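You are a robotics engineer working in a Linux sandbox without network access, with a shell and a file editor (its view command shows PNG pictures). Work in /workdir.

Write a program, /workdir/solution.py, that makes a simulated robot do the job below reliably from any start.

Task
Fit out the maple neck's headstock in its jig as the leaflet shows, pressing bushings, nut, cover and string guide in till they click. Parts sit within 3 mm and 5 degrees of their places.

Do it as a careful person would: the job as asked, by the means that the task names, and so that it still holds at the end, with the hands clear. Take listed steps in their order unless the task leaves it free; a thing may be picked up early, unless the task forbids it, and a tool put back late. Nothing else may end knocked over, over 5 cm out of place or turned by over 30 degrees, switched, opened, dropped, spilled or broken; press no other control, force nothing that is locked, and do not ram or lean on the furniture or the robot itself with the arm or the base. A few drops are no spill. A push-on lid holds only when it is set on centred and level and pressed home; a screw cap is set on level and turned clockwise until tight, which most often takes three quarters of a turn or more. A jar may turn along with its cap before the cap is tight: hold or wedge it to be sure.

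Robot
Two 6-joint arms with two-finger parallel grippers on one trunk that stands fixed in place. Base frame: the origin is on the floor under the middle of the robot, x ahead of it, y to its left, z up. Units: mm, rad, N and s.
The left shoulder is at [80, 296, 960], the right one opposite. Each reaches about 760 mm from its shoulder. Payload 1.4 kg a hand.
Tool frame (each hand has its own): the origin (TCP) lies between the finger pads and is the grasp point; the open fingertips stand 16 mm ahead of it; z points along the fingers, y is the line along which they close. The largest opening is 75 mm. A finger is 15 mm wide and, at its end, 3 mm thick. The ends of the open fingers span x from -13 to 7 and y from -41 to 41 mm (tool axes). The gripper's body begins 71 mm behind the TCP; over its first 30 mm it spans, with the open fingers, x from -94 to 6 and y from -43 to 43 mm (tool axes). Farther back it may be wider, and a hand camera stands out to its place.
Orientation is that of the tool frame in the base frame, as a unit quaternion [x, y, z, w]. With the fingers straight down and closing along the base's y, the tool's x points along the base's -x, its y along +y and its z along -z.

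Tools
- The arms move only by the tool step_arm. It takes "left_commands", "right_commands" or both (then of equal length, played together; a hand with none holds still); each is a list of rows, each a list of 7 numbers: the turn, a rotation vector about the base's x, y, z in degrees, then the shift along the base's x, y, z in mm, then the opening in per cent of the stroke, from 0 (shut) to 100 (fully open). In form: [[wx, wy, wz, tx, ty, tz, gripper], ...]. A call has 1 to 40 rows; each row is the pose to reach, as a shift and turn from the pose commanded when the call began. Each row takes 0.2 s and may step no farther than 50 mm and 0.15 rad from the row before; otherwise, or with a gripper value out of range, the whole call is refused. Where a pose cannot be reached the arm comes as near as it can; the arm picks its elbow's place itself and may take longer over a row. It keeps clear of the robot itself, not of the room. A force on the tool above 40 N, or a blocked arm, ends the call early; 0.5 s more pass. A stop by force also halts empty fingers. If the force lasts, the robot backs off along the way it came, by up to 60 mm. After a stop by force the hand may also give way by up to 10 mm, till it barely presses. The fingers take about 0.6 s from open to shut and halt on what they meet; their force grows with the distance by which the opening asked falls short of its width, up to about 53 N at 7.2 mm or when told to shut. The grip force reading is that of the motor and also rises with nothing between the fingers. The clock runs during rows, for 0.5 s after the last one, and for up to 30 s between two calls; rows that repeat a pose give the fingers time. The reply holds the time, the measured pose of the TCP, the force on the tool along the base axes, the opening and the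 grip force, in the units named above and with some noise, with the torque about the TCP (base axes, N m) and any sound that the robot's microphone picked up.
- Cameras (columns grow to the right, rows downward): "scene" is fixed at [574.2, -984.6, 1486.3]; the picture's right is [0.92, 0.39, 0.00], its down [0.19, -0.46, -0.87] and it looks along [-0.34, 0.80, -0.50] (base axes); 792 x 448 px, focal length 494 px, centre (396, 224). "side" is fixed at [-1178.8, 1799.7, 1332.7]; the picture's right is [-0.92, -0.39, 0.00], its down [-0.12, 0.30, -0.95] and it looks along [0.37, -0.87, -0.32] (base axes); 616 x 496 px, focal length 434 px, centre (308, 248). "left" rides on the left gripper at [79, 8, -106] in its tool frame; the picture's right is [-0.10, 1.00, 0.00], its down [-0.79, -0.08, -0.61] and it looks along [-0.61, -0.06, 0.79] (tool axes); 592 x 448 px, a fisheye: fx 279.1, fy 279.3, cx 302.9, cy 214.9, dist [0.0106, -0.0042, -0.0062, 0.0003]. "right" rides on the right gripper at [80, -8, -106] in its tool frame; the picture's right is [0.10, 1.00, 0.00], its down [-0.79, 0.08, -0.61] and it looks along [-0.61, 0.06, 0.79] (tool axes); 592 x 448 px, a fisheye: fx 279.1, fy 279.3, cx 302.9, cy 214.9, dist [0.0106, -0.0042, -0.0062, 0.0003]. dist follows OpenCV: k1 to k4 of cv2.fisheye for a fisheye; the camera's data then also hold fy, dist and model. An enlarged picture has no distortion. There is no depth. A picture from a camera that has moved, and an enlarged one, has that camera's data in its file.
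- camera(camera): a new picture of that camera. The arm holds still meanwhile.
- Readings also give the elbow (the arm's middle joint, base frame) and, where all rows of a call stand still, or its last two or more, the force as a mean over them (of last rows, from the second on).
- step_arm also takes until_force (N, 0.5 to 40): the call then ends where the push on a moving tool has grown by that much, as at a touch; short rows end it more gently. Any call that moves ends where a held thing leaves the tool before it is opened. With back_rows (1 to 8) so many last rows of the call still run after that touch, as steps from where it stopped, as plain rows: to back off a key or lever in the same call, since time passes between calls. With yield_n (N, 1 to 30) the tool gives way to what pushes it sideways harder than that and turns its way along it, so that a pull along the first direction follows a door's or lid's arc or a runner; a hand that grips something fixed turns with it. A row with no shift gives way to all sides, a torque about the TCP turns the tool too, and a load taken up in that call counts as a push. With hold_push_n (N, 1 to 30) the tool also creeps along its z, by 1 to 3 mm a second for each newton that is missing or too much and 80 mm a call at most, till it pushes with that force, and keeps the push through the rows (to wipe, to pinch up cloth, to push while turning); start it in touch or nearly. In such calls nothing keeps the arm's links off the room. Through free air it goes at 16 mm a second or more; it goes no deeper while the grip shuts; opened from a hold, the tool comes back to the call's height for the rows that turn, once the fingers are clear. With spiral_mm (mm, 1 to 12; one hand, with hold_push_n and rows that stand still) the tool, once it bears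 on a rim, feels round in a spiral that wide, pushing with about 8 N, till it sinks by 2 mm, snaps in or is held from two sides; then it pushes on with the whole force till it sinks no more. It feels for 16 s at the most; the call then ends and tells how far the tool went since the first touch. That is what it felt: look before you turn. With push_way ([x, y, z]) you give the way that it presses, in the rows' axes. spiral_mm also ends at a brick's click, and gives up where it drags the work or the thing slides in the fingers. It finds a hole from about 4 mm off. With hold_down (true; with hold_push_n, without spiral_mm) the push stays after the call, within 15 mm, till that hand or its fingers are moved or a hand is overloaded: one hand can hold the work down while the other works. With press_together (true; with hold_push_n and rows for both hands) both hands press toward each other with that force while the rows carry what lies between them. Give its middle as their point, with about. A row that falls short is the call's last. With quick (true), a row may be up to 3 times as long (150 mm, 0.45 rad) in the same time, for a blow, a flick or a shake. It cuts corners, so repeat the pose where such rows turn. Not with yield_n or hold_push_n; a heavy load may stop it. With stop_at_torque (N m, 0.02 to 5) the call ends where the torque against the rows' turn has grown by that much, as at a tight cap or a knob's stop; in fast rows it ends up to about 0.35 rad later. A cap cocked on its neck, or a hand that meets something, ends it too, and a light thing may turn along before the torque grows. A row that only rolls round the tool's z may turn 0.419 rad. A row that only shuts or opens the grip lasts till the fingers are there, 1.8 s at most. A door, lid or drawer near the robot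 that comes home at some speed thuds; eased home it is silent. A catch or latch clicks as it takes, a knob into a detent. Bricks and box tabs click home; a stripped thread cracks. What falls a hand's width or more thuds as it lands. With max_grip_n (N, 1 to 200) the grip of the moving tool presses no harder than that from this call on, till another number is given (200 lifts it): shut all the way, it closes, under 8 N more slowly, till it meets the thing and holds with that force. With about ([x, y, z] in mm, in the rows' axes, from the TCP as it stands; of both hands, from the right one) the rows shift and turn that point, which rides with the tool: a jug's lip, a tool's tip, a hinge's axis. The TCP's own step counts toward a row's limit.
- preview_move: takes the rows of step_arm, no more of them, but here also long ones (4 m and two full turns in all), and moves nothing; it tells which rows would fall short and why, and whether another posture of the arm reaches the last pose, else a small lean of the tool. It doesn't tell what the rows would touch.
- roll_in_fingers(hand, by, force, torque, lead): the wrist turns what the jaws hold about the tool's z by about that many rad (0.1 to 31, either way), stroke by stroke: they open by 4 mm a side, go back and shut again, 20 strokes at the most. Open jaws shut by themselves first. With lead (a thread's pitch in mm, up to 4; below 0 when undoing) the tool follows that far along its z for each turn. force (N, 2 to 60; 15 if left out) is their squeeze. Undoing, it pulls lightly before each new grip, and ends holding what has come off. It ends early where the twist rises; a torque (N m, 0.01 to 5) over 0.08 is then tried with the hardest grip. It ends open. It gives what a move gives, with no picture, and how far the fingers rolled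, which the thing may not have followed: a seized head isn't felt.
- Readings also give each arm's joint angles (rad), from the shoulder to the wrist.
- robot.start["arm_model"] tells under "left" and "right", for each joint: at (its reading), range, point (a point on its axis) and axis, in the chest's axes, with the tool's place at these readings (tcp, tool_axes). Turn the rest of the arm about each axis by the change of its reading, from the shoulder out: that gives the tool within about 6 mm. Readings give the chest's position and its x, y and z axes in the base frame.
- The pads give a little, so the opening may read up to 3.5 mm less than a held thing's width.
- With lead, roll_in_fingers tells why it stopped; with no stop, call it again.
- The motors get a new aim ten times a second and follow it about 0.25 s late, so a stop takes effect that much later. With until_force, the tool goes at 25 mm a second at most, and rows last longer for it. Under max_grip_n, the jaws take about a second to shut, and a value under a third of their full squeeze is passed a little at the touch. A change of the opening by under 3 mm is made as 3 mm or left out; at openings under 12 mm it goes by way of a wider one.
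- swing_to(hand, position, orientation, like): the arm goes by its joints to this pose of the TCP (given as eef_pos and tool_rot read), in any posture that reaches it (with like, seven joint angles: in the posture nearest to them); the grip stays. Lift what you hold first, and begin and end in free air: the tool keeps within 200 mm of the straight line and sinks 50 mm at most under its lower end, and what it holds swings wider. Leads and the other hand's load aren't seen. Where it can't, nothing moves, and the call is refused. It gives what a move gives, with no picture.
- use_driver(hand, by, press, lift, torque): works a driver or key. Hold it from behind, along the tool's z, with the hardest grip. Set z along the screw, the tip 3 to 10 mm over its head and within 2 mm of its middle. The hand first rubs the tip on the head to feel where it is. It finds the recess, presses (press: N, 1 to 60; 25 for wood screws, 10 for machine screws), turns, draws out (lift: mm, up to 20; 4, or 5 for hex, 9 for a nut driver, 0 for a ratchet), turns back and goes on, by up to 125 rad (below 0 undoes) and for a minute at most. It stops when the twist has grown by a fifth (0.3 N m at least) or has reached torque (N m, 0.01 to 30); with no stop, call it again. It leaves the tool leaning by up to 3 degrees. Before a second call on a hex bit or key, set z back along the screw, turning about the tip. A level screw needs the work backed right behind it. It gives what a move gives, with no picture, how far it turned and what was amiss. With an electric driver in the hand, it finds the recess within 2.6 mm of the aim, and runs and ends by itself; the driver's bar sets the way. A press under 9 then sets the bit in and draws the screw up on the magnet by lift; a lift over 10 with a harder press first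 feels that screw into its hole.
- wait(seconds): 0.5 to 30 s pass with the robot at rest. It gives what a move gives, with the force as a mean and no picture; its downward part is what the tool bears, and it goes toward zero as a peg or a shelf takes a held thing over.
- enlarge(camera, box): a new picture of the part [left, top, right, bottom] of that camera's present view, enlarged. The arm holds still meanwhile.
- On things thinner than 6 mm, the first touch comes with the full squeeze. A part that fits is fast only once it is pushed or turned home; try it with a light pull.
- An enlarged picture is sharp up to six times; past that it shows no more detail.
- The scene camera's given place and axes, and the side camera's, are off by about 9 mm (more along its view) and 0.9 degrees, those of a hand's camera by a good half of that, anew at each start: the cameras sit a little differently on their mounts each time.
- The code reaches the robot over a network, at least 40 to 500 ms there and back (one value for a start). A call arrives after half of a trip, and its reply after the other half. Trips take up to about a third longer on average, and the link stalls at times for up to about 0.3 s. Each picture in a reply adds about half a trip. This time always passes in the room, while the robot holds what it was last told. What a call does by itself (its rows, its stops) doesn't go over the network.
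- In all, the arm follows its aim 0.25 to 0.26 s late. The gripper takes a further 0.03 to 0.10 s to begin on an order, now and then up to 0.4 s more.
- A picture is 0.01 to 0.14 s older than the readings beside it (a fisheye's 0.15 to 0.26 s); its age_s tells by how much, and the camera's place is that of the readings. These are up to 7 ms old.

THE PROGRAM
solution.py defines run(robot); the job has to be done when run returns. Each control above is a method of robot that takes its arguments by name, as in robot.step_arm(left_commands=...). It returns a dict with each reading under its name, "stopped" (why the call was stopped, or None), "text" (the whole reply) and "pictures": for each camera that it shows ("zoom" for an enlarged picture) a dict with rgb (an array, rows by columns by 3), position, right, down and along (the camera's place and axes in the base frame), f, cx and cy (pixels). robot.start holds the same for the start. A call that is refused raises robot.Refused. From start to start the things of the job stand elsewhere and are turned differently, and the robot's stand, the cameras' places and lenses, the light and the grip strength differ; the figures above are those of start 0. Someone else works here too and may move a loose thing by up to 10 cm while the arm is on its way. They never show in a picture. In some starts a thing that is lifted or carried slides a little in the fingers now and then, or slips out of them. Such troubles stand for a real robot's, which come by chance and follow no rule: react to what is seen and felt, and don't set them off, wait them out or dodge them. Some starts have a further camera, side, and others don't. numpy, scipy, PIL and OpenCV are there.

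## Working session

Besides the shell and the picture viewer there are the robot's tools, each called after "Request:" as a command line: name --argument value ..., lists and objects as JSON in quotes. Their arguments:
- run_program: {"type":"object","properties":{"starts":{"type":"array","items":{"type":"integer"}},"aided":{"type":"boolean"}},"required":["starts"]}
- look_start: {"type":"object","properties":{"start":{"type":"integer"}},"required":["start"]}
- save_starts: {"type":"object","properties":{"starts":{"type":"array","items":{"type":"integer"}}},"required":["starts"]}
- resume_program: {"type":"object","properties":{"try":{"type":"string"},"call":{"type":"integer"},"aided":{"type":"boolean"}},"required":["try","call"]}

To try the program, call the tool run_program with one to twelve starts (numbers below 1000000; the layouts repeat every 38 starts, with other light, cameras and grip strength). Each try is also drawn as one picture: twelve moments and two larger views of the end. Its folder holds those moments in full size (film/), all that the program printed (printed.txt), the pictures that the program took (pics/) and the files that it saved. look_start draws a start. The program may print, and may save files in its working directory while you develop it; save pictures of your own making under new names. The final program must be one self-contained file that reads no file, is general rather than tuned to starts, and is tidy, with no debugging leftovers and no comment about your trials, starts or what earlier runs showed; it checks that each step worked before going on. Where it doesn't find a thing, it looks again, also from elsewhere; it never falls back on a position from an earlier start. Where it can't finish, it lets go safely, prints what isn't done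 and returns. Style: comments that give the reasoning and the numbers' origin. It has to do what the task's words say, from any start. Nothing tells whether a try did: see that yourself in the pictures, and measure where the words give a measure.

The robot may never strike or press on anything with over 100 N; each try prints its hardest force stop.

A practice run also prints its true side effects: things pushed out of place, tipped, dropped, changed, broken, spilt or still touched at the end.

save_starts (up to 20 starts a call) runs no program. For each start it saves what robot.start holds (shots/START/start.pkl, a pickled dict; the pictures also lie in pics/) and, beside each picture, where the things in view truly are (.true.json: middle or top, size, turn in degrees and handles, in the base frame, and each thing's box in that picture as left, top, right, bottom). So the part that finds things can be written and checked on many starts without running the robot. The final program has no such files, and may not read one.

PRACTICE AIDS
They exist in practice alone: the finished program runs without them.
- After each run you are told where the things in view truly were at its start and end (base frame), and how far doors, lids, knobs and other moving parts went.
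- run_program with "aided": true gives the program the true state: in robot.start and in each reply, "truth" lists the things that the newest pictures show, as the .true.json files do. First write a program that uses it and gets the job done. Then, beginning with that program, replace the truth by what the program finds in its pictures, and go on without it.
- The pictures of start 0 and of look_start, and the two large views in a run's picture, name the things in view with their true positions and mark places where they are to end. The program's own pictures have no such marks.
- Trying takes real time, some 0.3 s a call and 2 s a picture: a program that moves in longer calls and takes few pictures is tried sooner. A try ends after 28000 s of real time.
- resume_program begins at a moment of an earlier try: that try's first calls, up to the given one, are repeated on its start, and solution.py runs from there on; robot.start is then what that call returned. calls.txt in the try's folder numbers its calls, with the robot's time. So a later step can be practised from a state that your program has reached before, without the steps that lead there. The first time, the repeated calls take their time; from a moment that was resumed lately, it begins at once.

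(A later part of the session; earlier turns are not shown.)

```bash
cd /workdir/dev; wc -l src/*.py; cat mk.sh; cat src/a_geom.py src/b_shapes.py
```

```text
   94 src/a_geom.py
  161 src/b_shapes.py
  191 src/c_vision.py
  357 src/d_arm.py
  248 src/e_world.py
  141 src/f_job.py
  102 src/g_hands.py
 1294 total
#!/bin/sh
# dev build: sources + optional experiment + logging
cd /workdir; cat dev/src/*.py $@ dev/log.py > solution.py; python3 -c "import ast;ast.parse(open('solution.py').read())"
"""Fit out a guitar neck's headstock in its jig."""
import functools
import itertools

import cv2
import numpy as np
from scipy.spatial import ConvexHull
from scipy.spatial.transform import Rotation


class Failure(Exception):
    """A step did not work."""


# --------------------------------------------------------------------------- poses (4 x 4)

def pose(place=(0, 0, 0), turn=(0, 0, 0)):
    T = np.eye(4)
    T[:3, :3] = cv2.Rodrigues(np.array(turn, float))[0]
    T[:3, 3] = place
    return T


def shift(x=0.0, y=0.0, z=0.0):
    return pose((x, y, z))


def spin(x=0.0, y=0.0, z=0.0):
    """A turn about the origin, from a rotation vector in degrees."""
    return pose(turn=np.radians([x, y, z]))


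def raised(T, height):
    return shift(z=height) @ T


def nudge(six):
    return pose(six[:3], six[3:6])


def six_of(T):
    return np.r_[T[:3, 3], Rotation.from_matrix(T[:3, :3]).as_rotvec()]


def inv(T):
    U = np.eye(4)
    U[:3, :3] = T[:3, :3].T
    U[:3, 3] = -T[:3, 3] @ T[:3, :3]
    return U


def carry(T, points):
    return np.asarray(points, float) @ T[:3, :3].T + T[:3, 3]


def gap(A, B):
    """The shift and the turn, both in base axes, that lead from pose(s) A to pose(s) B."""
    way = B[..., :3, 3] - A[..., :3, 3]
    turn = Rotation.from_matrix((B[..., :3, :3] @ np.swapaxes(A[..., :3, :3], -1, -2)).reshape(-1, 3, 3))
    return np.concatenate([way, turn.as_rotvec().reshape(way.shape)], -1)


def between(A, B, step=20.0, turn=0.1):
    """Evenly spaced poses on the straight way from A (left out) to B."""
    way = gap(A, B)
    count = int(max(norm(way[:3]) / step, norm(way[3:]) / turn)) + 1
    poses = []
    for part in np.arange(1, count + 1) / count:
        T = pose(turn=part * way[3:]) @ A
        T[:3, 3] = A[:3, 3] + part * way[:3]
        poses.append(T)
    return poses


def norm(v):
    return np.linalg.norm(v, axis=-1)


def unit(v):
    return v / np.maximum(norm(v), 1e-9)[..., None]


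def yaw_of(T):
    return np.degrees(np.arctan2(T[1, 0], T[0, 0]))


def lean_of(T):
    """The angle between the pose's z axis and the vertical, in degrees."""
    return np.degrees(np.arccos(np.clip(T[2, 2], -1, 1)))


def wrap(degrees, period=360):
    return (degrees + period / 2) % period - period / 2


# --------------------------------------------------------------------------- shapes
# A tone says how the inside of an edge differs from its outside: (lighter, yellower).
GOLD, WHITE, STEEL, BLACK = (-0.2, 1.0), (0.6, -0.8), (0.0, -1.0), (-0.8, -0.6)
LIGHTER, DARKER, ANY = (1.0, 0.0), (-1.0, 0.0), (0.0, 0.0)


def trace(corners, step, closed=True):
    """Points about `step` apart along a polygon, with the direction of travel at each."""
    corners = np.array(corners, float)
    if closed:
        corners = np.vstack([corners, corners[:1]])
    legs = np.diff(corners, axis=0)
    ends = np.cumsum(norm(legs))
    count = max(2, int(ends[-1] / step))
    at = (np.arange(count) + 0.5) * ends[-1] / count
    leg = np.searchsorted(ends, at)
    way = unit(legs[leg])
    return corners[leg + 1] - way * (ends[leg] - at)[:, None], way


def mark(corners, tone, step=1.0, closed=True):
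    """An edge drawn on a level face, running anticlockwise as seen from above."""
    return *trace(corners, step, closed), tone


def ring(x, y, z, radius, count=32):
    angle = np.arange(count) * 2 * np.pi / count
    return np.c_[x + radius * np.cos(angle), y + radius * np.sin(angle), np.full(count, z)]


def oblong(x, y, z, size_x, size_y):
    return [(x + i * size_x / 2, y + j * size_y / 2, z) for i, j in ((-1, -1), (1, -1), (1, 1), (-1, 1))]


def lathe(*profile):
    """Points of a body of revolution about z, from (radius, height) pairs."""
    return np.vstack([ring(0, 0, z, radius) for radius, z in profile])


def block(low, high, radius=0.0):
    """Points of a box whose edges are rounded with this radius."""
    corners = np.array(list(itertools.product(*zip(np.add(low, radius), np.subtract(high, radius)))))
    ball = unit(np.array([v for v in itertools.product((-2, -1, 0, 1, 2), repeat=3) if 2 in np.abs(v)], float))
    return (corners[:, None] + radius * ball).reshape(-1, 3)


class Solid:
    """A convex body."""

    def __init__(self, points, tone=ANY):
        hull = ConvexHull(points)
        self.points = hull.points[hull.vertices]
        self.planes = np.unique(hull.equations.round(3), axis=0)
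        self.tone = tone

    def outline(self, eye, step):
        """Its silhouette from `eye`, running anticlockwise as seen from there."""
        ahead = unit(self.points.mean(0) - eye)
        right = unit(np.cross(ahead, (0.3, 0.5, 0.81)))
        rays = self.points - eye
        flat = np.c_[rays @ right, rays @ np.cross(right, ahead)] / (rays @ ahead)[:, None]
        return trace(self.points[cv2.convexHull(1000 * flat.astype('f4'), returnPoints=False).ravel()], step)

    def crossed(self, eye, points):
        """How far along each ray from `eye` (1 is at its point) the body begins; inf on a miss."""
        height = self.planes[:, :3] @ eye + self.planes[:, 3]
        rate = (points - eye) @ self.planes[:, :3].T
        at = -height / np.where(np.abs(rate) < 1e-9, 1e-9, rate)
        enter, leave = np.where(rate < 0, at, 0).max(1), np.where(rate >= 0, at, np.inf).min(1)
        return np.where(enter < leave, enter, np.inf)


class Shape:
    """Convex solids, of which the silhouette shows (a point every `step` mm), and marks.

    `bulk` lists the convex bodies that the hand must keep clear of, where these are not the solids.
    """

    def __init__(self, solids=(), marks=(), step=1.0, bulk=None):
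        self.solids, self.marks, self.step = list(solids), list(marks), step
        self.bulk = [np.array(body, float) for body in bulk or [solid.points for solid in self.solids]]
        self.points = np.vstack([solid.points for solid in self.solids] + [edge[0] for edge in self.marks])

    def edges(self, eye):
        """Points, directions and tones of the edges seen from `eye` (in the shape's own frame)."""
        found = list(self.marks)
        for solid in self.solids:
            points, way = solid.outline(eye, self.step)
            keep = np.ones(len(points), bool)
            for other in self.solids:
                if other is not solid:
                    # An edge in front of a solid of its own colour shows as little as a hidden one.
                    keep &= other.crossed(eye, points) > (1e9 if other.tone == solid.tone else 1)
            found.append((points[keep], way[keep], solid.tone))
        return (np.vstack([f[0] for f in found]), np.vstack([f[1] for f in found]),
                np.vstack([np.tile(f[2], (len(f[0]), 1)) for f in found]))


def colour_all(tone, *bodies):
    return [Solid(points, tone) for points in bodies]


# All sizes below were measured from enlarged pictures, in mm. Heights count from the bench's top,
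# which the calibration holds at BENCH.
BENCH = 740.0

# Neck: the origin lies on its underside, below the middle pair of holes; y points to the heel.
HEADSTOCK, FRETBOARD, NUT_END, HEEL = 14.0, 26.0, 118.0, 578.0
HOLES = [(x, y) for x in (-21, 21) for y in (-38, 0, 38)]
GUIDE_HOLE, COVER_SLOT, NUT_SLOT = (0, 19, HEADSTOCK), (0, 76, HEADSTOCK), (0, 114.7, 20.5)
FRETS = NUT_END + 648 * (1 - 2 ** (-np.arange(20) / 12))
DOTS = [(x, FRETS[n - 1:n + 1].mean()) for n in (3, 5, 7, 9, 12, 15, 17, 19) for x in ((-11, 11) if n == 12 else (0,))]
RIM = [(12, -68), (28, -63), (34, -52), (36, 58)]
NECK = Shape(
    [Solid([(side * half, y, z) for side in (-1, 1) for half, y in ((21.5, NUT_END), (29, HEEL))
            for z in (20.5, FRETBOARD)], BLACK)],
    [mark(ring(x, y, HEADSTOCK, 5.1), DARKER) for x, y in HOLES]
    + [mark(ring(*GUIDE_HOLE, 2.25), DARKER), mark(oblong(*COVER_SLOT, 8.8, 16.7), DARKER),
       mark([(x, y, HEADSTOCK) for x, y in [(-x, y) for x, y in RIM[::-1]] + RIM], ANY, 3.0, closed=False)]
    + [mark(ring(x, y, FRETBOARD + 0.3, 2.93), LIGHTER, 0.7) for x, y in DOTS], step=5.0,
    bulk=[block((-36, -68, 0), (36, 94, HEADSTOCK)), block((-23, 102, 0), (23, 111, 24.6)),
          block((-26, NUT_END, 0), (26, 350, FRETBOARD)), block((-29, 350, 0), (29, HEEL, FRETBOARD))])

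# Jig: the origin lies on the bench, below the middle of the plate; y points to the cradle.
PLATE, POCKET, NECK_SEAT = 21.0, 16.0, 29.0
JIG = Shape(marks=[mark(oblong(x, y, PLATE, 22.9, 18.9), ANY, 1.5) for x, y in HOLES]
            + [mark(oblong(0, 0, PLATE, 80, 120), WHITE, 2.0)],
            bulk=[block((-40, -62, 0), (40, 580, 10)), block((-40, -60, 0), (40, 60, PLATE)),
                  block((-40, 508, 0), (40, 568, 42))]
            # The leaflet's stand leans away behind the jig.
            + [block((65 + 0.55 * z, -20, 0), (400, 540, z + 40)) for z in range(0, 320, 40)])
CRADLE = Shape(marks=[mark(oblong(x, 538, 42, 8, 60), ANY, 1.5) for x in (-35.5, 35.5)])  # in the jig's frame

# Rack: the origin lies on the bench, below the cover's place. It stands beside the jig.
RACK_TOP, RACK_BY_JIG = 12.0, shift(-100, 368)
PINS = [(0, 50 + 37 * k) for k in range(6)]
RACK = Shape(marks=[mark(oblong(0, 80, RACK_TOP, 40, 350), ANY, 2.0)],
             bulk=[block((-20, -95, 0), (20, 255, RACK_TOP))] + [ring(x, y, RACK_TOP + 6, 2.5, 8) for x, y in PINS])

# Loose parts: the origin is the middle of the underside.
HEAD = Shape(colour_all(GOLD, block((-10.8, -8.8, 0), (10.8, 8.8, 13), 1.5), lathe((2.9, 12), (2.9, 39.2), (2.1, 40)),
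                        carry(shift(z=9) @ spin(y=90), lathe((2.4, 10), (2.4, 26))))
             + [Solid(block((23, -9, 6), (37, 9, 12), 2.9), WHITE)], step=0.8)
BUSHING = Shape(colour_all(GOLD, lathe((7.1, 6.4), (7.1, 10.2), (6.6, 10.7)), lathe((4.4, 0), (4.75, 0.4), (4.75, 6.9))),
                [mark(ring(0, 0, 10.7, 3.7), ANY, 0.5)], step=0.4)
NUT = Shape([Solid(block((-21.5, -3, 0), (21.5, 3, 10.8), 0.7), WHITE)], step=0.6)
COVER = Shape(colour_all(BLACK, block((-12, -15, 7.3), (12, 15, 11), 0.8), block((-4, -8, 0), (4, 8, 7.8), 0.4)), step=0.6)
GUIDE = Shape(colour_all(ANY, lathe((6, 13.5), (6, 17.5), (4.5, 19)), lathe((3.5, 8), (3.5, 14)), lathe((2, 0), (2, 8.5))),
              [mark(ring(0, 0, 19, 4.5), ANY, 0.4)], step=0.4)

# Gripper, in the tool's frame. A finger's sections: z, from and to in x, from and to beyond the opening.
FINGER = [(14.3, -7.4, 5.85, 0, 2.8), (-12.4, -28.2, 5.7, 0.45, 7.6), (-46.7, -51.1, 5.9, 2.5, 21.6), (-72, -80, 6, 2.5, 33)]
PALM = Shape([Solid(block((-94, -48, -130), (8, 48, -58)))])


@functools.lru_cache(64)
def fingers(opening):
    sections = [[[(x, side * (opening / 2 + y), z) for x in (x0, x1) for y in (y0, y1)] for z, x0, x1, y0, y1 in FINGER]
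                for side in (-1, 1)]
    return Shape([Solid(a + b, DARKER) for finger in sections for a, b in zip(finger, finger[1:])], step=0.7)
```

```bash
cd /workdir/dev; cat src/c_vision.py src/d_arm.py
```

```text
# --------------------------------------------------------------------------- seeing

def to_pixels(lens, points):
    """Pixel places of points given in the camera's frame; (0, 0) is the first pixel's middle."""
    x, y, z = np.moveaxis(points, -1, 0)
    if 'dist' in lens:
        radius = np.hypot(x, y) + 1e-9
        angle = np.arctan2(radius, z)
        gain = angle * np.polyval(np.r_[lens['dist'][::-1], 1], angle ** 2) / radius
    else:
        gain = 1 / np.maximum(z, 1e-3)
    return np.stack([lens['cx'] + lens['f'] * gain * x, lens['cy'] + lens.get('fy', lens['f']) * gain * y], -1) - 0.5


def sample(image, pixels):
    return cv2.remap(image, pixels.astype('f4'), None, cv2.INTER_LINEAR)


def tones(rgb):
    """Lightness and yellowness as logarithms, which keep their contrast in a shadow."""
    return np.stack([np.log(rgb.mean(-1) + 40) * 1.4,
                     np.log((rgb[..., :2].mean(-1) + 12) / (rgb[..., 2] + 12)) * 1.2], -1)


class View:
    """A picture, the pose of the camera that took it, and the mask of its usable pixels."""

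    def __init__(self, picture, T):
        self.lens, self.T = picture, T
        self.rgb = cv2.GaussianBlur(picture['rgb'].astype('f4'), (0, 0), 0.7)
        self.clear = np.zeros(self.rgb.shape[:2], 'u1')
        self.clear[4:-4, 4:-4] = 1

    def project(self, points):
        return to_pixels(self.lens, carry(inv(self.T), points))

    def cover(self, shape, T, margin=1.0, floor=-np.inf):
        """Rule out the pixels that a shape hides (above `floor`), and `margin` mm round them."""
        for solid in shape.solids:
            points = carry(T, solid.outline(carry(inv(T), self.T[:3, 3]), 3.0)[0])
            if points[:, 2].max() < floor or carry(inv(self.T), points)[:, 2].min() < 5:
                continue
            points[:, 2] = np.maximum(points[:, 2], floor)
            scale = self.lens['f'] / norm(points.mean(0) - self.T[:3, 3])
            outline = cv2.convexHull(np.clip(self.project(points), -9000, 9000).round().astype('i4'))
            cv2.fillConvexPoly(self.clear, outline, 0)
            cv2.polylines(self.clear, [outline], True, 0, int(2 * margin * scale) + 1)

    def edges(self, shape, T, floor=-np.inf):
        """The shape's edges that should show here: points, tones, pixels, outward normals."""
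        points, way, tone = shape.edges(carry(inv(T), self.T[:3, 3]))
        world = carry(T, points)
        pixels = self.project(world)
        along = unit(self.project(carry(T, points + 0.01 * way)) - pixels)
        keep = (sample(self.clear, np.clip(pixels, -9, 9000)[None])[0] > 0) & (world[:, 2] > floor)
        return points[keep], tone[keep], pixels[keep], along[keep][:, ::-1] * (-1, 1)


def find_edges(view, pixels, normals, tone, reach):
    """For each pixel, how far along its normal the nearest good edge lies, and how strong it is."""
    stride = np.maximum(reach / 12, 0.5)[:, None]
    offsets = np.arange(-16, 17) * stride
    line = pixels[:, None] + offsets[..., None] * normals[:, None]
    along = normals[:, None, ::-1] * (-1, 1) * np.maximum(stride, 0.8)[..., None]
    rgb = np.mean([sample(view.rgb, line + k * along) for k in range(-2, 3)], 0, float)
    # A logarithm would pull a blurred edge toward its dark side, so its tangent is used here.
    mean = rgb.mean(1, keepdims=True)
    profile = (tones(mean + 0.01 * (rgb - mean)) - tones(mean)) * 100
    drop = (profile[:, :-4] + profile[:, 1:-3] - profile[:, 3:-1] - profile[:, 4:]) / 2
    plain = norm(drop)
    known = np.any(tone, axis=1)[:, None]
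    strength = np.where(known, 0.75 * np.maximum((drop * tone[:, None]).sum(-1), 0) + 0.25 * plain, plain)
    strength *= sample(view.clear, line[:, 2:-2]) > 0
    left, middle, right = strength[:, :-2], strength[:, 1:-1], strength[:, 2:]
    peak = offsets[:, 3:-3] + 0.5 * stride * (left - right) / np.minimum(left + right - 2 * middle, -1e-6)
    merit = np.sqrt(middle) * (middle >= np.maximum(left, right)) * np.exp(-(peak / reach[:, None]) ** 2)
    pick = np.arange(len(pixels)), merit.argmax(1)
    return peak[pick], middle[pick] * (merit[pick] > 0)


class Fit:
    """A shape's pose from its edges in the views, starting at T, which is known to within `spread`.

    T: the pose found. info: what the pictures alone tell of it (inverse covariance of a nudge in
    the shape's frame). support: the share of the expected edges that are there. count: their number.
    """

    def __init__(self, shape, views, T, spread, reach=2.0, floor=-np.inf, frame=None):
        # `spread` holds in `frame`, if one is given. The 7th unknown: edges that all lie a little outside.
        local = np.eye(4) if frame is None else inv(frame) @ T
        about = np.eye(7)
        about[:3, :3] = about[3:6, 3:6] = local[:3, :3]
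        about[:3, 3:6] = np.cross(local[:3, 3], local[:3, :3].T).T
        prior = about.T @ np.diag(np.r_[spread, 0.1] ** -2.0) @ about
        self.T, self.info, self.support, self.count = T, np.zeros((6, 6)), 0.0, 0
        for radius in np.geomspace(reach, 0.5, 5).tolist() + [0.5]:
            rows = [self.measure(shape, view, radius, floor) for view in views]
            slope, miss, strength = (np.concatenate(column) for column in zip(*rows))
            if len(miss) < 8:
                return
            drift = np.r_[six_of(inv(T) @ self.T), 0]
            step = np.zeros(7)
            for _ in range(6):
                rest = miss - slope @ step
                # Edges are good to about 0.06 mm, but neighbours err alike: 40 count in full at most.
                weight = (strength / (strength + 0.08)) ** 2 / (1 + (3 * rest / radius) ** 2) ** 2
                weight *= min(1, 40 / len(miss)) / (0.06 * radius / 0.5) ** 2
                info = slope.T @ (slope * weight[:, None])
                step = np.linalg.solve(info + prior, slope.T @ (weight * miss) - prior @ drift)
            self.T = self.T @ nudge(step)
        self.info = info[:6, :6] - np.outer(info[6, :6], info[6, :6]) / (info[6, 6] + prior[6, 6])
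        self.support = np.mean((np.abs(miss - slope @ step) < 0.25) & (strength > 0.05))
        self.count = len(miss)

    def measure(self, shape, view, radius, floor):
        points, tone, pixels, normals = view.edges(shape, self.T, floor)
        if not len(points):
            return np.zeros((0, 7)), np.zeros(0), np.zeros(0)
        moved = view.project(carry(self.T, points[:, None] + 0.01 * np.eye(3))) - pixels[:, None]
        pull = (moved * normals[:, None]).sum(-1) / 0.01  # pixels along the normal for each mm
        scale = norm(pull)
        offset, strength = find_edges(view, pixels, normals, tone, np.maximum(radius * scale, 2.0))
        slope = np.c_[pull, np.cross(points, pull), scale] / scale[:, None]
        return slope, offset / scale, strength


def search(shape, view, poses, reach, grain=1.0, floor=-np.inf):
    """Slide the shape level, up to `reach` mm from each of the poses (which share one place).

    Gives the best pose and the share of the shape's edges that it explains. The picture is
    resampled on a level plane, `grain` mm a pixel, where sliding is a correlation.
    """
    eye = view.T[:3, 3]
    drawn = []
    for T in poses:
        points, way, tone = shape.edges(carry(inv(T), eye))
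        middle = np.array(view.clear.shape[::-1]) / 2
        keep = (np.abs(view.project(carry(T, points)) - middle) < 1.2 * middle).all(1)
        keep &= carry(T, points)[:, 2] > floor
        if keep.sum() < 8:
            return poses[0], 0.0
        drawn.append((carry(T, points[keep]), carry(T, (points + 0.01 * way)[keep]), tone[keep]))
    level = np.median(drawn[0][0][:, 2])

    def flatten(points):
        return (eye + (points - eye) * (level - eye[2]) / (points[:, 2:] - eye[2]))[:, :2] / grain

    every = flatten(np.vstack([d[0] for d in drawn]))
    low, pad = np.floor(every.min(0)).astype(int), int(reach / grain)
    size = np.ceil(every.max(0)).astype(int) - low + 1
    x, y = np.meshgrid(*(np.arange(a - pad, a + n + pad) * grain for a, n in zip(low, size)), indexing='ij')
    pixels = np.clip(view.project(np.dstack([x, y, np.full(x.shape, level)])), -9, 9000)
    blur = 0.4 * grain * view.lens['f'] / norm(drawn[0][0].mean(0) - eye)
    image = cv2.GaussianBlur(tones(sample(cv2.GaussianBlur(view.rgb, (0, 0), blur), pixels)), (0, 0), 1.0)
    clear = cv2.erode(sample(view.clear, pixels), np.ones((5, 5), 'u1')).astype('f4')
    gx, gy = np.gradient(image, axis=(0, 1))
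    # Every clear edge counts alike, so that a faint outline that fits beats a bright one that doesn't.
    gain = clear / np.sqrt((gx ** 2 + gy ** 2).sum(-1) + 0.04 ** 2)
    gx, gy = gx * gain[..., None], gy * gain[..., None]
    fields = [*np.moveaxis(np.dstack([gx, gy]), -1, 0), (gx ** 2 - gy ** 2).sum(-1), (2 * gx * gy).sum(-1), clear]
    best, found = -1.0, poses[0]
    for T, (points, ahead, tone) in zip(poses, drawn):
        place = flatten(points)
        tx, ty = unit(flatten(ahead) - place).T
        plain = ~np.any(tone, axis=1)
        weights = [*(-ty * tone.T), *(tx * tone.T), plain * (ty ** 2 - tx ** 2), plain * -2 * tx * ty, tx * 0 + 1]
        sums = []
        for field, weight in zip(fields, weights):
            stamp = np.zeros(size, 'f4')
            np.add.at(stamp, tuple((place.round().astype(int) - low).T), weight)
            sums.append(cv2.matchTemplate(field.astype('f4'), stamp, cv2.TM_CCORR) if weight.any() else 0)
        score = sum(sums[:-1]) / np.maximum(sums[-1], min(0.7 * len(place), 200))
        if score.max() > best:
            i, j = np.unravel_index(score.argmax(), score.shape)
            best, found = score.max(), shift((i - pad) * grain, (j - pad) * grain) @ T
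    return found, best


def spots(view, centre, reach, tone, size):
    """Places within `reach` of `centre`, at its height, where a patch under `size` mm has this tone."""
    x, y = np.meshgrid(*(np.arange(c - reach, c + reach) for c in centre[:2]), indexing='ij')
    places = np.dstack([x, y, np.full(x.shape, centre[2])])
    pixels = np.clip(view.project(places), -9, 9000)
    image = (tones(sample(view.rgb, pixels)) @ tone).astype('f4')
    clear = cv2.erode(sample(view.clear, pixels), np.ones((5, 5), 'u1')) > 0
    image[~clear] = np.median(image[clear]) if clear.any() else 0
    disc = cv2.getStructuringElement(cv2.MORPH_ELLIPSE, (size, size))
    image = cv2.GaussianBlur(cv2.morphologyEx(image, cv2.MORPH_TOPHAT, disc), (0, 0), size / 7)
    peaks = (image >= cv2.dilate(image, disc)) & (image > 0.12) & clear
    return places[peaks][np.argsort(-image[peaks])]

# --------------------------------------------------------------------------- calibration

class Sighting:
    def __init__(self, names, miss, root):
        self.names, self.miss, self.root, self.slopes = names, miss, root, None

    def rest(self):
        """What the sighting still misses by, in standard deviations."""
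        return self.root @ self.miss()


class Calibration:
    """Least squares over everything the hand cameras have seen of the neck, the jig and the fingers.

    The arms read some mm and degrees off, differently at each start. The unknowns are named
    blocks of numbers: each arm's errors and the poses of the things that serve as landmarks.
    """

    def __init__(self):
        self.value, self.prior, self.sightings = {}, {}, []

    def add(self, name, mean, spread):
        self.value[name] = np.array(mean, float)
        self.prior[name] = np.array(mean, float), np.array(spread, float)

    def slopes(self, names, miss):
        base, columns = miss(), []
        for name in names:
            value = self.value[name]
            for k in range(len(value)):
                value[k] += 1e-4
                columns.append((miss() - base) / 1e-4)
                value[k] -= 1e-4
        return np.array(columns).T

    def observe(self, names, miss, covariance):
        """`miss()` should be zero, within `covariance`, once the blocks `names` are right."""
        self.sightings.append(Sighting(names, miss, np.linalg.inv(np.linalg.cholesky(covariance))))
        for sighting in self.sightings[-8:]:  # older ones' slopes have settled
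            sighting.slopes = self.slopes(sighting.names, sighting.rest)
        ends = dict(zip(self.value, np.cumsum([len(v) for v in self.value.values()])))
        index = {name: np.arange(end - len(self.value[name]), end) for name, end in ends.items()}
        mean, spread = (np.concatenate(column) for column in zip(*self.prior.values()))
        for round_ in range(4):
            normal = np.diag(spread ** -2)
            pull = (mean - np.concatenate(list(self.value.values()))) / spread ** 2
            for sighting in self.sightings:
                where, rest = np.concatenate([index[name] for name in sighting.names]), sighting.rest()
                # A sighting that stays far off (a bad fit) loses its say.
                weight = 1 if round_ == 0 and sighting is self.sightings[-1] else 1 / (1 + (rest @ rest / 25) ** 2)
                normal[np.ix_(where, where)] += weight * sighting.slopes.T @ sighting.slopes
                pull[where] -= weight * sighting.slopes.T @ rest
            step = np.linalg.solve(normal, pull)
            for name in self.value:
                self.value[name] += step[index[name]]
        return norm(self.sightings[-1].rest())


# --------------------------------------------------------------------------- the arms

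def hand_at(place, tilt=0.0, yaw=0.0, lean=0.0):
    """A tool pose: fingers down and closing along y, tilted outward, leaning sideways, then turned."""
    return shift(*place) @ spin(z=yaw) @ spin(x=lean) @ spin(y=180 - tilt)


class Stopped(Failure):
    """The robot cut a move short."""


class Arm:
    """One arm with its camera. Poses given to it and read from it are true ones, as calibrated."""

    JOINTS = [0, 1, 3, 4, 5, 6]  # the third of the seven listed joints is a dummy
    # Measured by moving each joint to and fro: a joint stops this far (rad) short of its aim,
    FRICTION = np.array([5, 18, 6, 8, 10, 8]) / 1000
    DROOP = np.array([0, 3, 0, 0, 0, 0]) / 1000  # and the shoulder rests this much beyond it.
    STIFFNESS = np.array([80, 80, 80, 10, 10, 10])  # N m / rad, from pressing on the bench

    def __init__(self, robot, side, calibration):
        self.robot, self.side, self.calibration = robot, side, calibration
        start, model = robot.start, robot.start['arm_model'][side]
        chest = shift(*start['chest position'])
        self.home = np.array(model['at'])[self.JOINTS]
        self.limits = np.array(model['range'])[self.JOINTS]
        self.pivots = carry(chest, model['point'])[self.JOINTS]
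        self.axes = unit(np.array(model['axis'])[self.JOINTS])
        self.twists = np.zeros((6, 4, 4))  # each joint's motion as a matrix, for Rodrigues' formula
        self.twists[:, :3, :3] = np.cross(np.eye(3), self.axes[:, None])
        self.twists[:, :3, 3] = np.cross(self.pivots, self.axes)
        self.tool_home = chest @ pose(model['tcp'], Rotation.from_matrix(np.transpose(model['tool_axes'])).as_rotvec())
        self.q = self.q_aim = self.home
        self.aim = None  # the pose last commanded, in the robot's own terms; None while unknown
        self.sense = np.zeros(6)  # which way each joint moved last
        self.opening = 75.0
        self.take(start)
        self.lens = start['pictures'][side]
        axes = Rotation.from_matrix(np.transpose([self.lens[k] for k in ('right', 'down', 'along')]))
        self.mount = inv(self.forward(self.q)[0]) @ pose(self.lens['position'], axes.as_rotvec())
        # The errors: joint zeros, sag for each 100 mm of lever, play, the base's pose, the camera's.
        calibration.add(side, np.r_[[0] * 6, 0, 2, -0.5, 4, 4, 0, -2.8, -0.8, -0.3, 0, -1, -1, [0] * 12] / 1000,
                        np.r_[[0.03] * 6, [0.002] * 6, [0.001] * 6, 4, 4, 10, 0.02, 0.02, 0.005, [5] * 3, [0.015] * 3])

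    # ---- the robot's own model

    def forward(self, q):
        """The tool's pose at these joint angles (one set or many), and how it moves with each joint."""
        angle = (q - self.home)[..., None, None]
        links = np.eye(4) + np.sin(angle) * self.twists + (1 - np.cos(angle)) * (self.twists @ self.twists)
        chain = np.stack(list(itertools.accumulate(np.moveaxis(links, -3, 0), np.matmul)), -3)
        T = chain[..., 5, :, :] @ self.tool_home
        axes = (chain[..., :3, :3] @ self.axes[..., None])[..., 0]
        pivots = (chain[..., :3, :3] @ self.pivots[..., None])[..., 0] + chain[..., :3, 3]
        return T, np.swapaxes(np.concatenate([np.cross(axes, T[..., None, :3, 3] - pivots), axes], -1), -1, -2)

    def inverse(self, T, q=None):
        """Joint angles that reach the pose(s), starting from `q`; NaN where there are none."""
        if q is None:
            out = T[..., :2, 3] - self.pivots[0, :2]
            bearing = np.arctan2(out[..., 1], out[..., 0])
            roll = wrap(bearing - np.arctan2(-T[..., 0, 1], T[..., 1, 1]), 2 * np.pi)
            q = np.stack(np.broadcast_arrays(bearing * self.axes[0, 2], 0.6, 1.4, 0.9, np.pi / 2, roll), -1)
        weight = np.repeat([1, 200], 3)
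        for _ in range(25):
            now, jacobian = self.forward(q)
            miss, jacobian = gap(now, T) * weight, jacobian * weight[:, None]
            if np.all(norm(miss) < 0.01):
                break
            across = np.swapaxes(jacobian, -1, -2)
            step = np.linalg.solve(across @ jacobian + 4 * np.eye(6), across @ miss[..., None])[..., 0]
            q = np.clip(q + step * np.minimum(1, 0.5 / (np.abs(step).max(-1, keepdims=True) + 1e-9)), *self.limits.T)
        return np.where(norm(miss)[..., None] < 0.05, q, np.nan)

    # ---- the calibrated model

    def slip(self, q, sense):
        """How far the true joint angles lie from the readings `q`."""
        zero, sag, play = self.calibration.value[self.side][:18].reshape(3, 6)
        T, jacobian = self.forward(q)
        middle = T[..., :3, :3] @ (-44, 0, -100)  # of the hand, whose weight bends the arm
        lever = jacobian[..., 4, :] * middle[..., :1] - jacobian[..., 3, :] * middle[..., 1:2] - jacobian[..., 2, :]
        return zero + sag * lever / 100 + play * sense

    def base(self):
        shoulder = shift(*self.pivots[0])
        return shoulder @ nudge(self.calibration.value[self.side][18:24]) @ inv(shoulder)

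    def camera_mount(self):
        return self.mount @ nudge(self.calibration.value[self.side][24:])

    def state(self):
        """The joint readings, and toward which side the motors pull."""
        return self.q, np.tanh((self.q_aim - self.q) / 0.003)

    def tool(self, state=None):
        q, sense = state or self.state()
        return self.base() @ self.forward(q + self.slip(q, sense))[0]

    def camera(self, state=None):
        return self.tool(state) @ self.camera_mount()

    def angles(self, T, q=None):
        """True joint angles for true pose(s); NaN if out of reach."""
        return self.inverse(inv(self.base()) @ T, q)

    def room(self, T):
        """How far (rad) the joints would stay from their stops at the pose(s); below 0 if out of reach."""
        q = np.nan_to_num(self.angles(T), nan=9.0)
        q = q - self.slip(q, 0)
        # The elbow needs more: stretched out, it loses its hold on the reach.
        return np.minimum((q - self.limits[:, 0] - (0, 0, 0.2, 0, 0, 0)).min(-1), (self.limits[:, 1] - q).min(-1))

    def rates(self, point):
        """How a point that rides with the tool moves (three rows) and turns (three more) with each joint."""
        T, jacobian = self.forward(self.q)
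        return np.vstack([jacobian[:3] + np.cross(jacobian[3:].T, T[:3, :3] @ point).T, jacobian[3:]])

    # ---- moving

    def take(self, reply):
        self.reply = reply
        read = pose(reply[self.side + '_eef_pos'], Rotation.from_quat(reply[self.side + '_tool_rot']).as_rotvec())
        coarse = np.array(reply[self.side + '_joint angles'])[self.JOINTS]
        fine = self.inverse(read, coarse)  # the pose is read finer than the angles are
        self.q = coarse if np.isnan(fine[0]) else fine
        self.width = reply[self.side + '_width']

    def swing(self, q):
        """Go to joint readings `q` by the robot's own planner. The commanded pose is known afterward."""
        T = self.forward(q)[0]
        self.take(self.robot.swing_to(hand=self.side, position=T[:3, 3].tolist(), like=np.insert(q, 2, 0).tolist(),
                                      orientation=Rotation.from_matrix(T[:3, :3]).as_quat().tolist()))
        self.aim, self.q_aim = T, q

    def aims(self, path):
        """The joint aims that make the arm run through true joint angles `path` in spite of its friction."""
        far = self.q + self.slip(*self.state())
        aims = []
        for q in path:
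            back = (q - far) * self.sense < -0.0015
            self.sense = np.where(back | (self.sense == 0), np.sign(q - far), self.sense)
            far = np.where((q - far) * self.sense > 0, q, far)
            aims.append(q - self.slip(q, self.sense) + self.FRICTION * self.sense - self.DROOP)
        return aims

    def line(self, start, goal, step):
        """True joint angles along the straight line from pose `start` to pose `goal`."""
        path = self.angles(np.array(between(start, goal, step, 0.1)))
        if np.isnan(path).any():
            raise Failure(f'the {self.side} arm cannot reach {goal[:3, 3].round()}')
        return list(path)

    def way_to(self, goal, height):
        """True joint angles that rise to `height`, cross over and come down to the goal."""
        here = self.tool()
        above = [raised(T, max(0, height - T[2, 3])) for T in (here, goal)]
        up, down = self.line(here, above[0], 15), self.line(above[1], goal, 15)
        across = np.linspace(up[-1], self.line(above[1], above[1], 15)[0], 60)
        way = gap(*(self.forward(q)[0] for q in (across[:-1], across[1:])))
        count = int(max(norm(way[:, :3]).sum() / 35, norm(way[:, 3:]).sum() / 0.12)) + 2
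        across = np.linspace(across[0], across[-1], count)
        T, jacobian = self.forward(across)
        # Joints that move evenly let the hand sink midway. The shoulder makes up for it.
        across[:, 1] += (np.linspace(T[0, 2, 3], T[-1, 2, 3], count) - T[:, 2, 3]) / jacobian[:, 2, 1]
        return [*up, *across, across[-1], *down]  # the corners come twice, as the arm would cut them

    def rows(self, aims):
        """Rows for step_arm that command these joint aims, and the poses they stand for."""
        poses = self.forward(np.array(aims))[0]
        way = gap(self.aim, poses)
        opening = np.full(len(way), np.clip(self.opening / 0.75, 0, 100))
        return np.c_[np.degrees(way[:, 3:]), way[:, :3], opening].tolist(), poses

    def run(self, aims, **options):
        return run_arms({self: aims}, **options)

    def move(self, goal, step=20.0):
        aims = self.aims(self.line(self.tool(), goal, step))
        return self.run(aims + aims[-1:])

    def travel(self, goal, height):
        aims = self.aims(self.way_to(goal, height))
        return self.run(aims + aims[-1:])

    def creep(self, turns):
        """Aims that turn some joints by a little, while the others rest against their friction."""
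        go = np.abs(turns) > 0.001
        want = self.q + self.slip(*self.state()) + turns
        self.sense = np.where(go, np.sign(turns), self.sense)
        moving = want - self.slip(self.q, self.sense) + self.FRICTION * self.sense - self.DROOP
        return np.where(go, moving, self.q + 0.5 * self.FRICTION * self.sense)

    def trim(self, goal, point, within, upright=1.0, drop=0.0):
        """The joint turns that bring `point` (tool frame) to its place at the goal; None if it is there.

        Only the wrist and the shoulder are used, as each joint that moves adds its own scatter.
        With `drop`, the place is that from which the shoulder alone lowers the point to the goal.
        """
        T, rates = self.tool(), self.rates(point)
        miss = np.r_[carry(goal, point) - carry(T, point) + drop * rates[:3, 1] / rates[2, 1], gap(T, goal)[5]]
        slant = rates[:2, 1] / rates[2, 1] if drop else 0
        if norm(miss[:2] - slant * miss[2]) < within and abs(miss[2]) < upright and abs(miss[3]) < 0.015:
            return None
        miss[3] *= abs(miss[3]) > 0.008
        use, tell = ([3, 4, 5], [0, 1, 3]) if abs(miss[2]) < upright else ([1, 3, 4, 5], [0, 1, 2, 3])
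        rates = rates[[0, 1, 2, 5]]
        if len(use) == 3:
            miss[:2] -= slant * miss[2]
            rates[:2] -= np.outer(slant * np.ones(2), rates[2])
        turns = np.zeros(6)
        turns[use] = np.linalg.solve(rates[np.ix_(tell, use)], miss[tell])
        return turns

    def settle(self, goal, point, within, upright=1.0, drop=0.0, tries=4):
        """Correct the pose until it is right: every move lands about 0.5 mm off, at random."""
        for _ in range(tries):
            turns = self.trim(goal, point, within, upright, drop)
            if turns is None:
                return
            self.run([self.creep(turns)] * 2)

    def bearing_down(self, point, force, drop=0.0):
        """Aims that lower `point` by `drop` with the shoulder, then press it straight down."""
        rates = self.rates(point)
        lowered = self.creep(np.eye(6)[1] * max(-drop / rates[2, 1], 0.0011))
        pressing = np.r_[self.q[0], lowered[1], self.q[2:]] - rates[2] * force / 1000 / self.STIFFNESS
        return [*np.linspace(self.q_aim, lowered, 2 + int(drop / 3))[1:], lowered,
                *np.linspace(lowered, pressing, 3 + int(force / 5))[1:], pressing, pressing]

    def ease(self):
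        """Take the push off, without moving."""
        self.run(list(np.linspace(self.q_aim, self.q, 3)[1:]))

    def grip(self, opening, **options):
        self.opening = opening
        return self.run([self.q_aim], **options)

    # ---- looking

    def look(self, points=None):
        """A picture: the camera's whole view, or the part that holds `points`, enlarged."""
        T = self.camera()
        if points is None:
            picture = self.robot.camera(camera=self.side)['pictures'][self.side]
        else:
            pixels = to_pixels(self.lens, carry(inv(T), points))
            size = self.lens['rgb'].shape[1::-1]
            half = np.clip(np.ptp(pixels, axis=0).max() / 2, 40, 170)
            middle = np.clip((pixels.min(0) + pixels.max(0)) / 2, half, np.array(size) - half)
            picture = self.robot.enlarge(camera=self.side, box=np.r_[middle - half, middle + half].tolist())
            picture = picture['pictures']['zoom']
        view = View(picture, T)
        view.arm, view.state, view.tool, view.width = self, self.state(), self.tool(), self.width
        return view

    def mount_miss(self, seen):
        return six_of(self.camera_mount() @ seen)

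    def sight_fingers(self):
        """Learn where the camera sits from the fingertips, which must stand against a light ground."""
        shape = fingers(round(self.width, 1))
        view = self.look(carry(self.tool(), [(0, side * (self.width / 2 + 12), 0) for side in (-1, 1)]))
        view.T = self.camera_mount()
        fit = Fit(shape, [view], np.eye(4), (3, 3, 3, 0.02, 0.02, 0.02), 3.0)
        if fit.support > 0.6:
            covariance = np.linalg.inv(fit.info + np.eye(6) * 1e-3) + np.diag([0.1] * 3 + [0.005] * 3) ** 2
            self.calibration.observe([self.side], functools.partial(self.mount_miss, inv(view.T) @ fit.T), covariance)
        return fit


def run_arms(plans, **options):
    """Command each arm's joint aims (lists of one length), one to a row. Gives the robot's last reply."""
    plans = {arm: np.array([arm.q_aim, *aims]) for arm, aims in plans.items()}
    ways = np.array([gap(*(arm.forward(q)[0] for q in (aims[:-1], aims[1:]))) for arm, aims in plans.items()])
    counts = np.maximum(norm(ways[..., :3]) / 45, norm(ways[..., 3:]) / 0.135).max(0).astype(int) + 1  # 50 mm, 0.15 rad
    plans = {arm: np.vstack([np.linspace(a, b, count + 1)[1:] for a, b, count in zip(aims, aims[1:], counts)])
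             for arm, aims in plans.items()}
    for first in range(0, counts.sum(), 40):
        commands = {}
        for arm, aims in plans.items():
            commands[arm.side + '_commands'], poses = arm.rows(aims[first:first + 40])
            arm.next_aim = poses[-1], aims[first:first + 40][-1]
        reply = arm.robot.step_arm(**commands, **options)
        for arm in plans:
            arm.take(reply)
            arm.aim, arm.q_aim = arm.next_aim
        if reply['stopped']:
            for arm in plans:
                arm.swing(arm.q)  # a stop leaves the commanded pose somewhere on the way
            raise Stopped(reply['stopped'])
    return reply


def hide_fingers(view, margin=1.5):
    view.cover(fingers(round(view.width, 1)), view.tool, margin)
    view.cover(PALM, view.tool)
    return view
```

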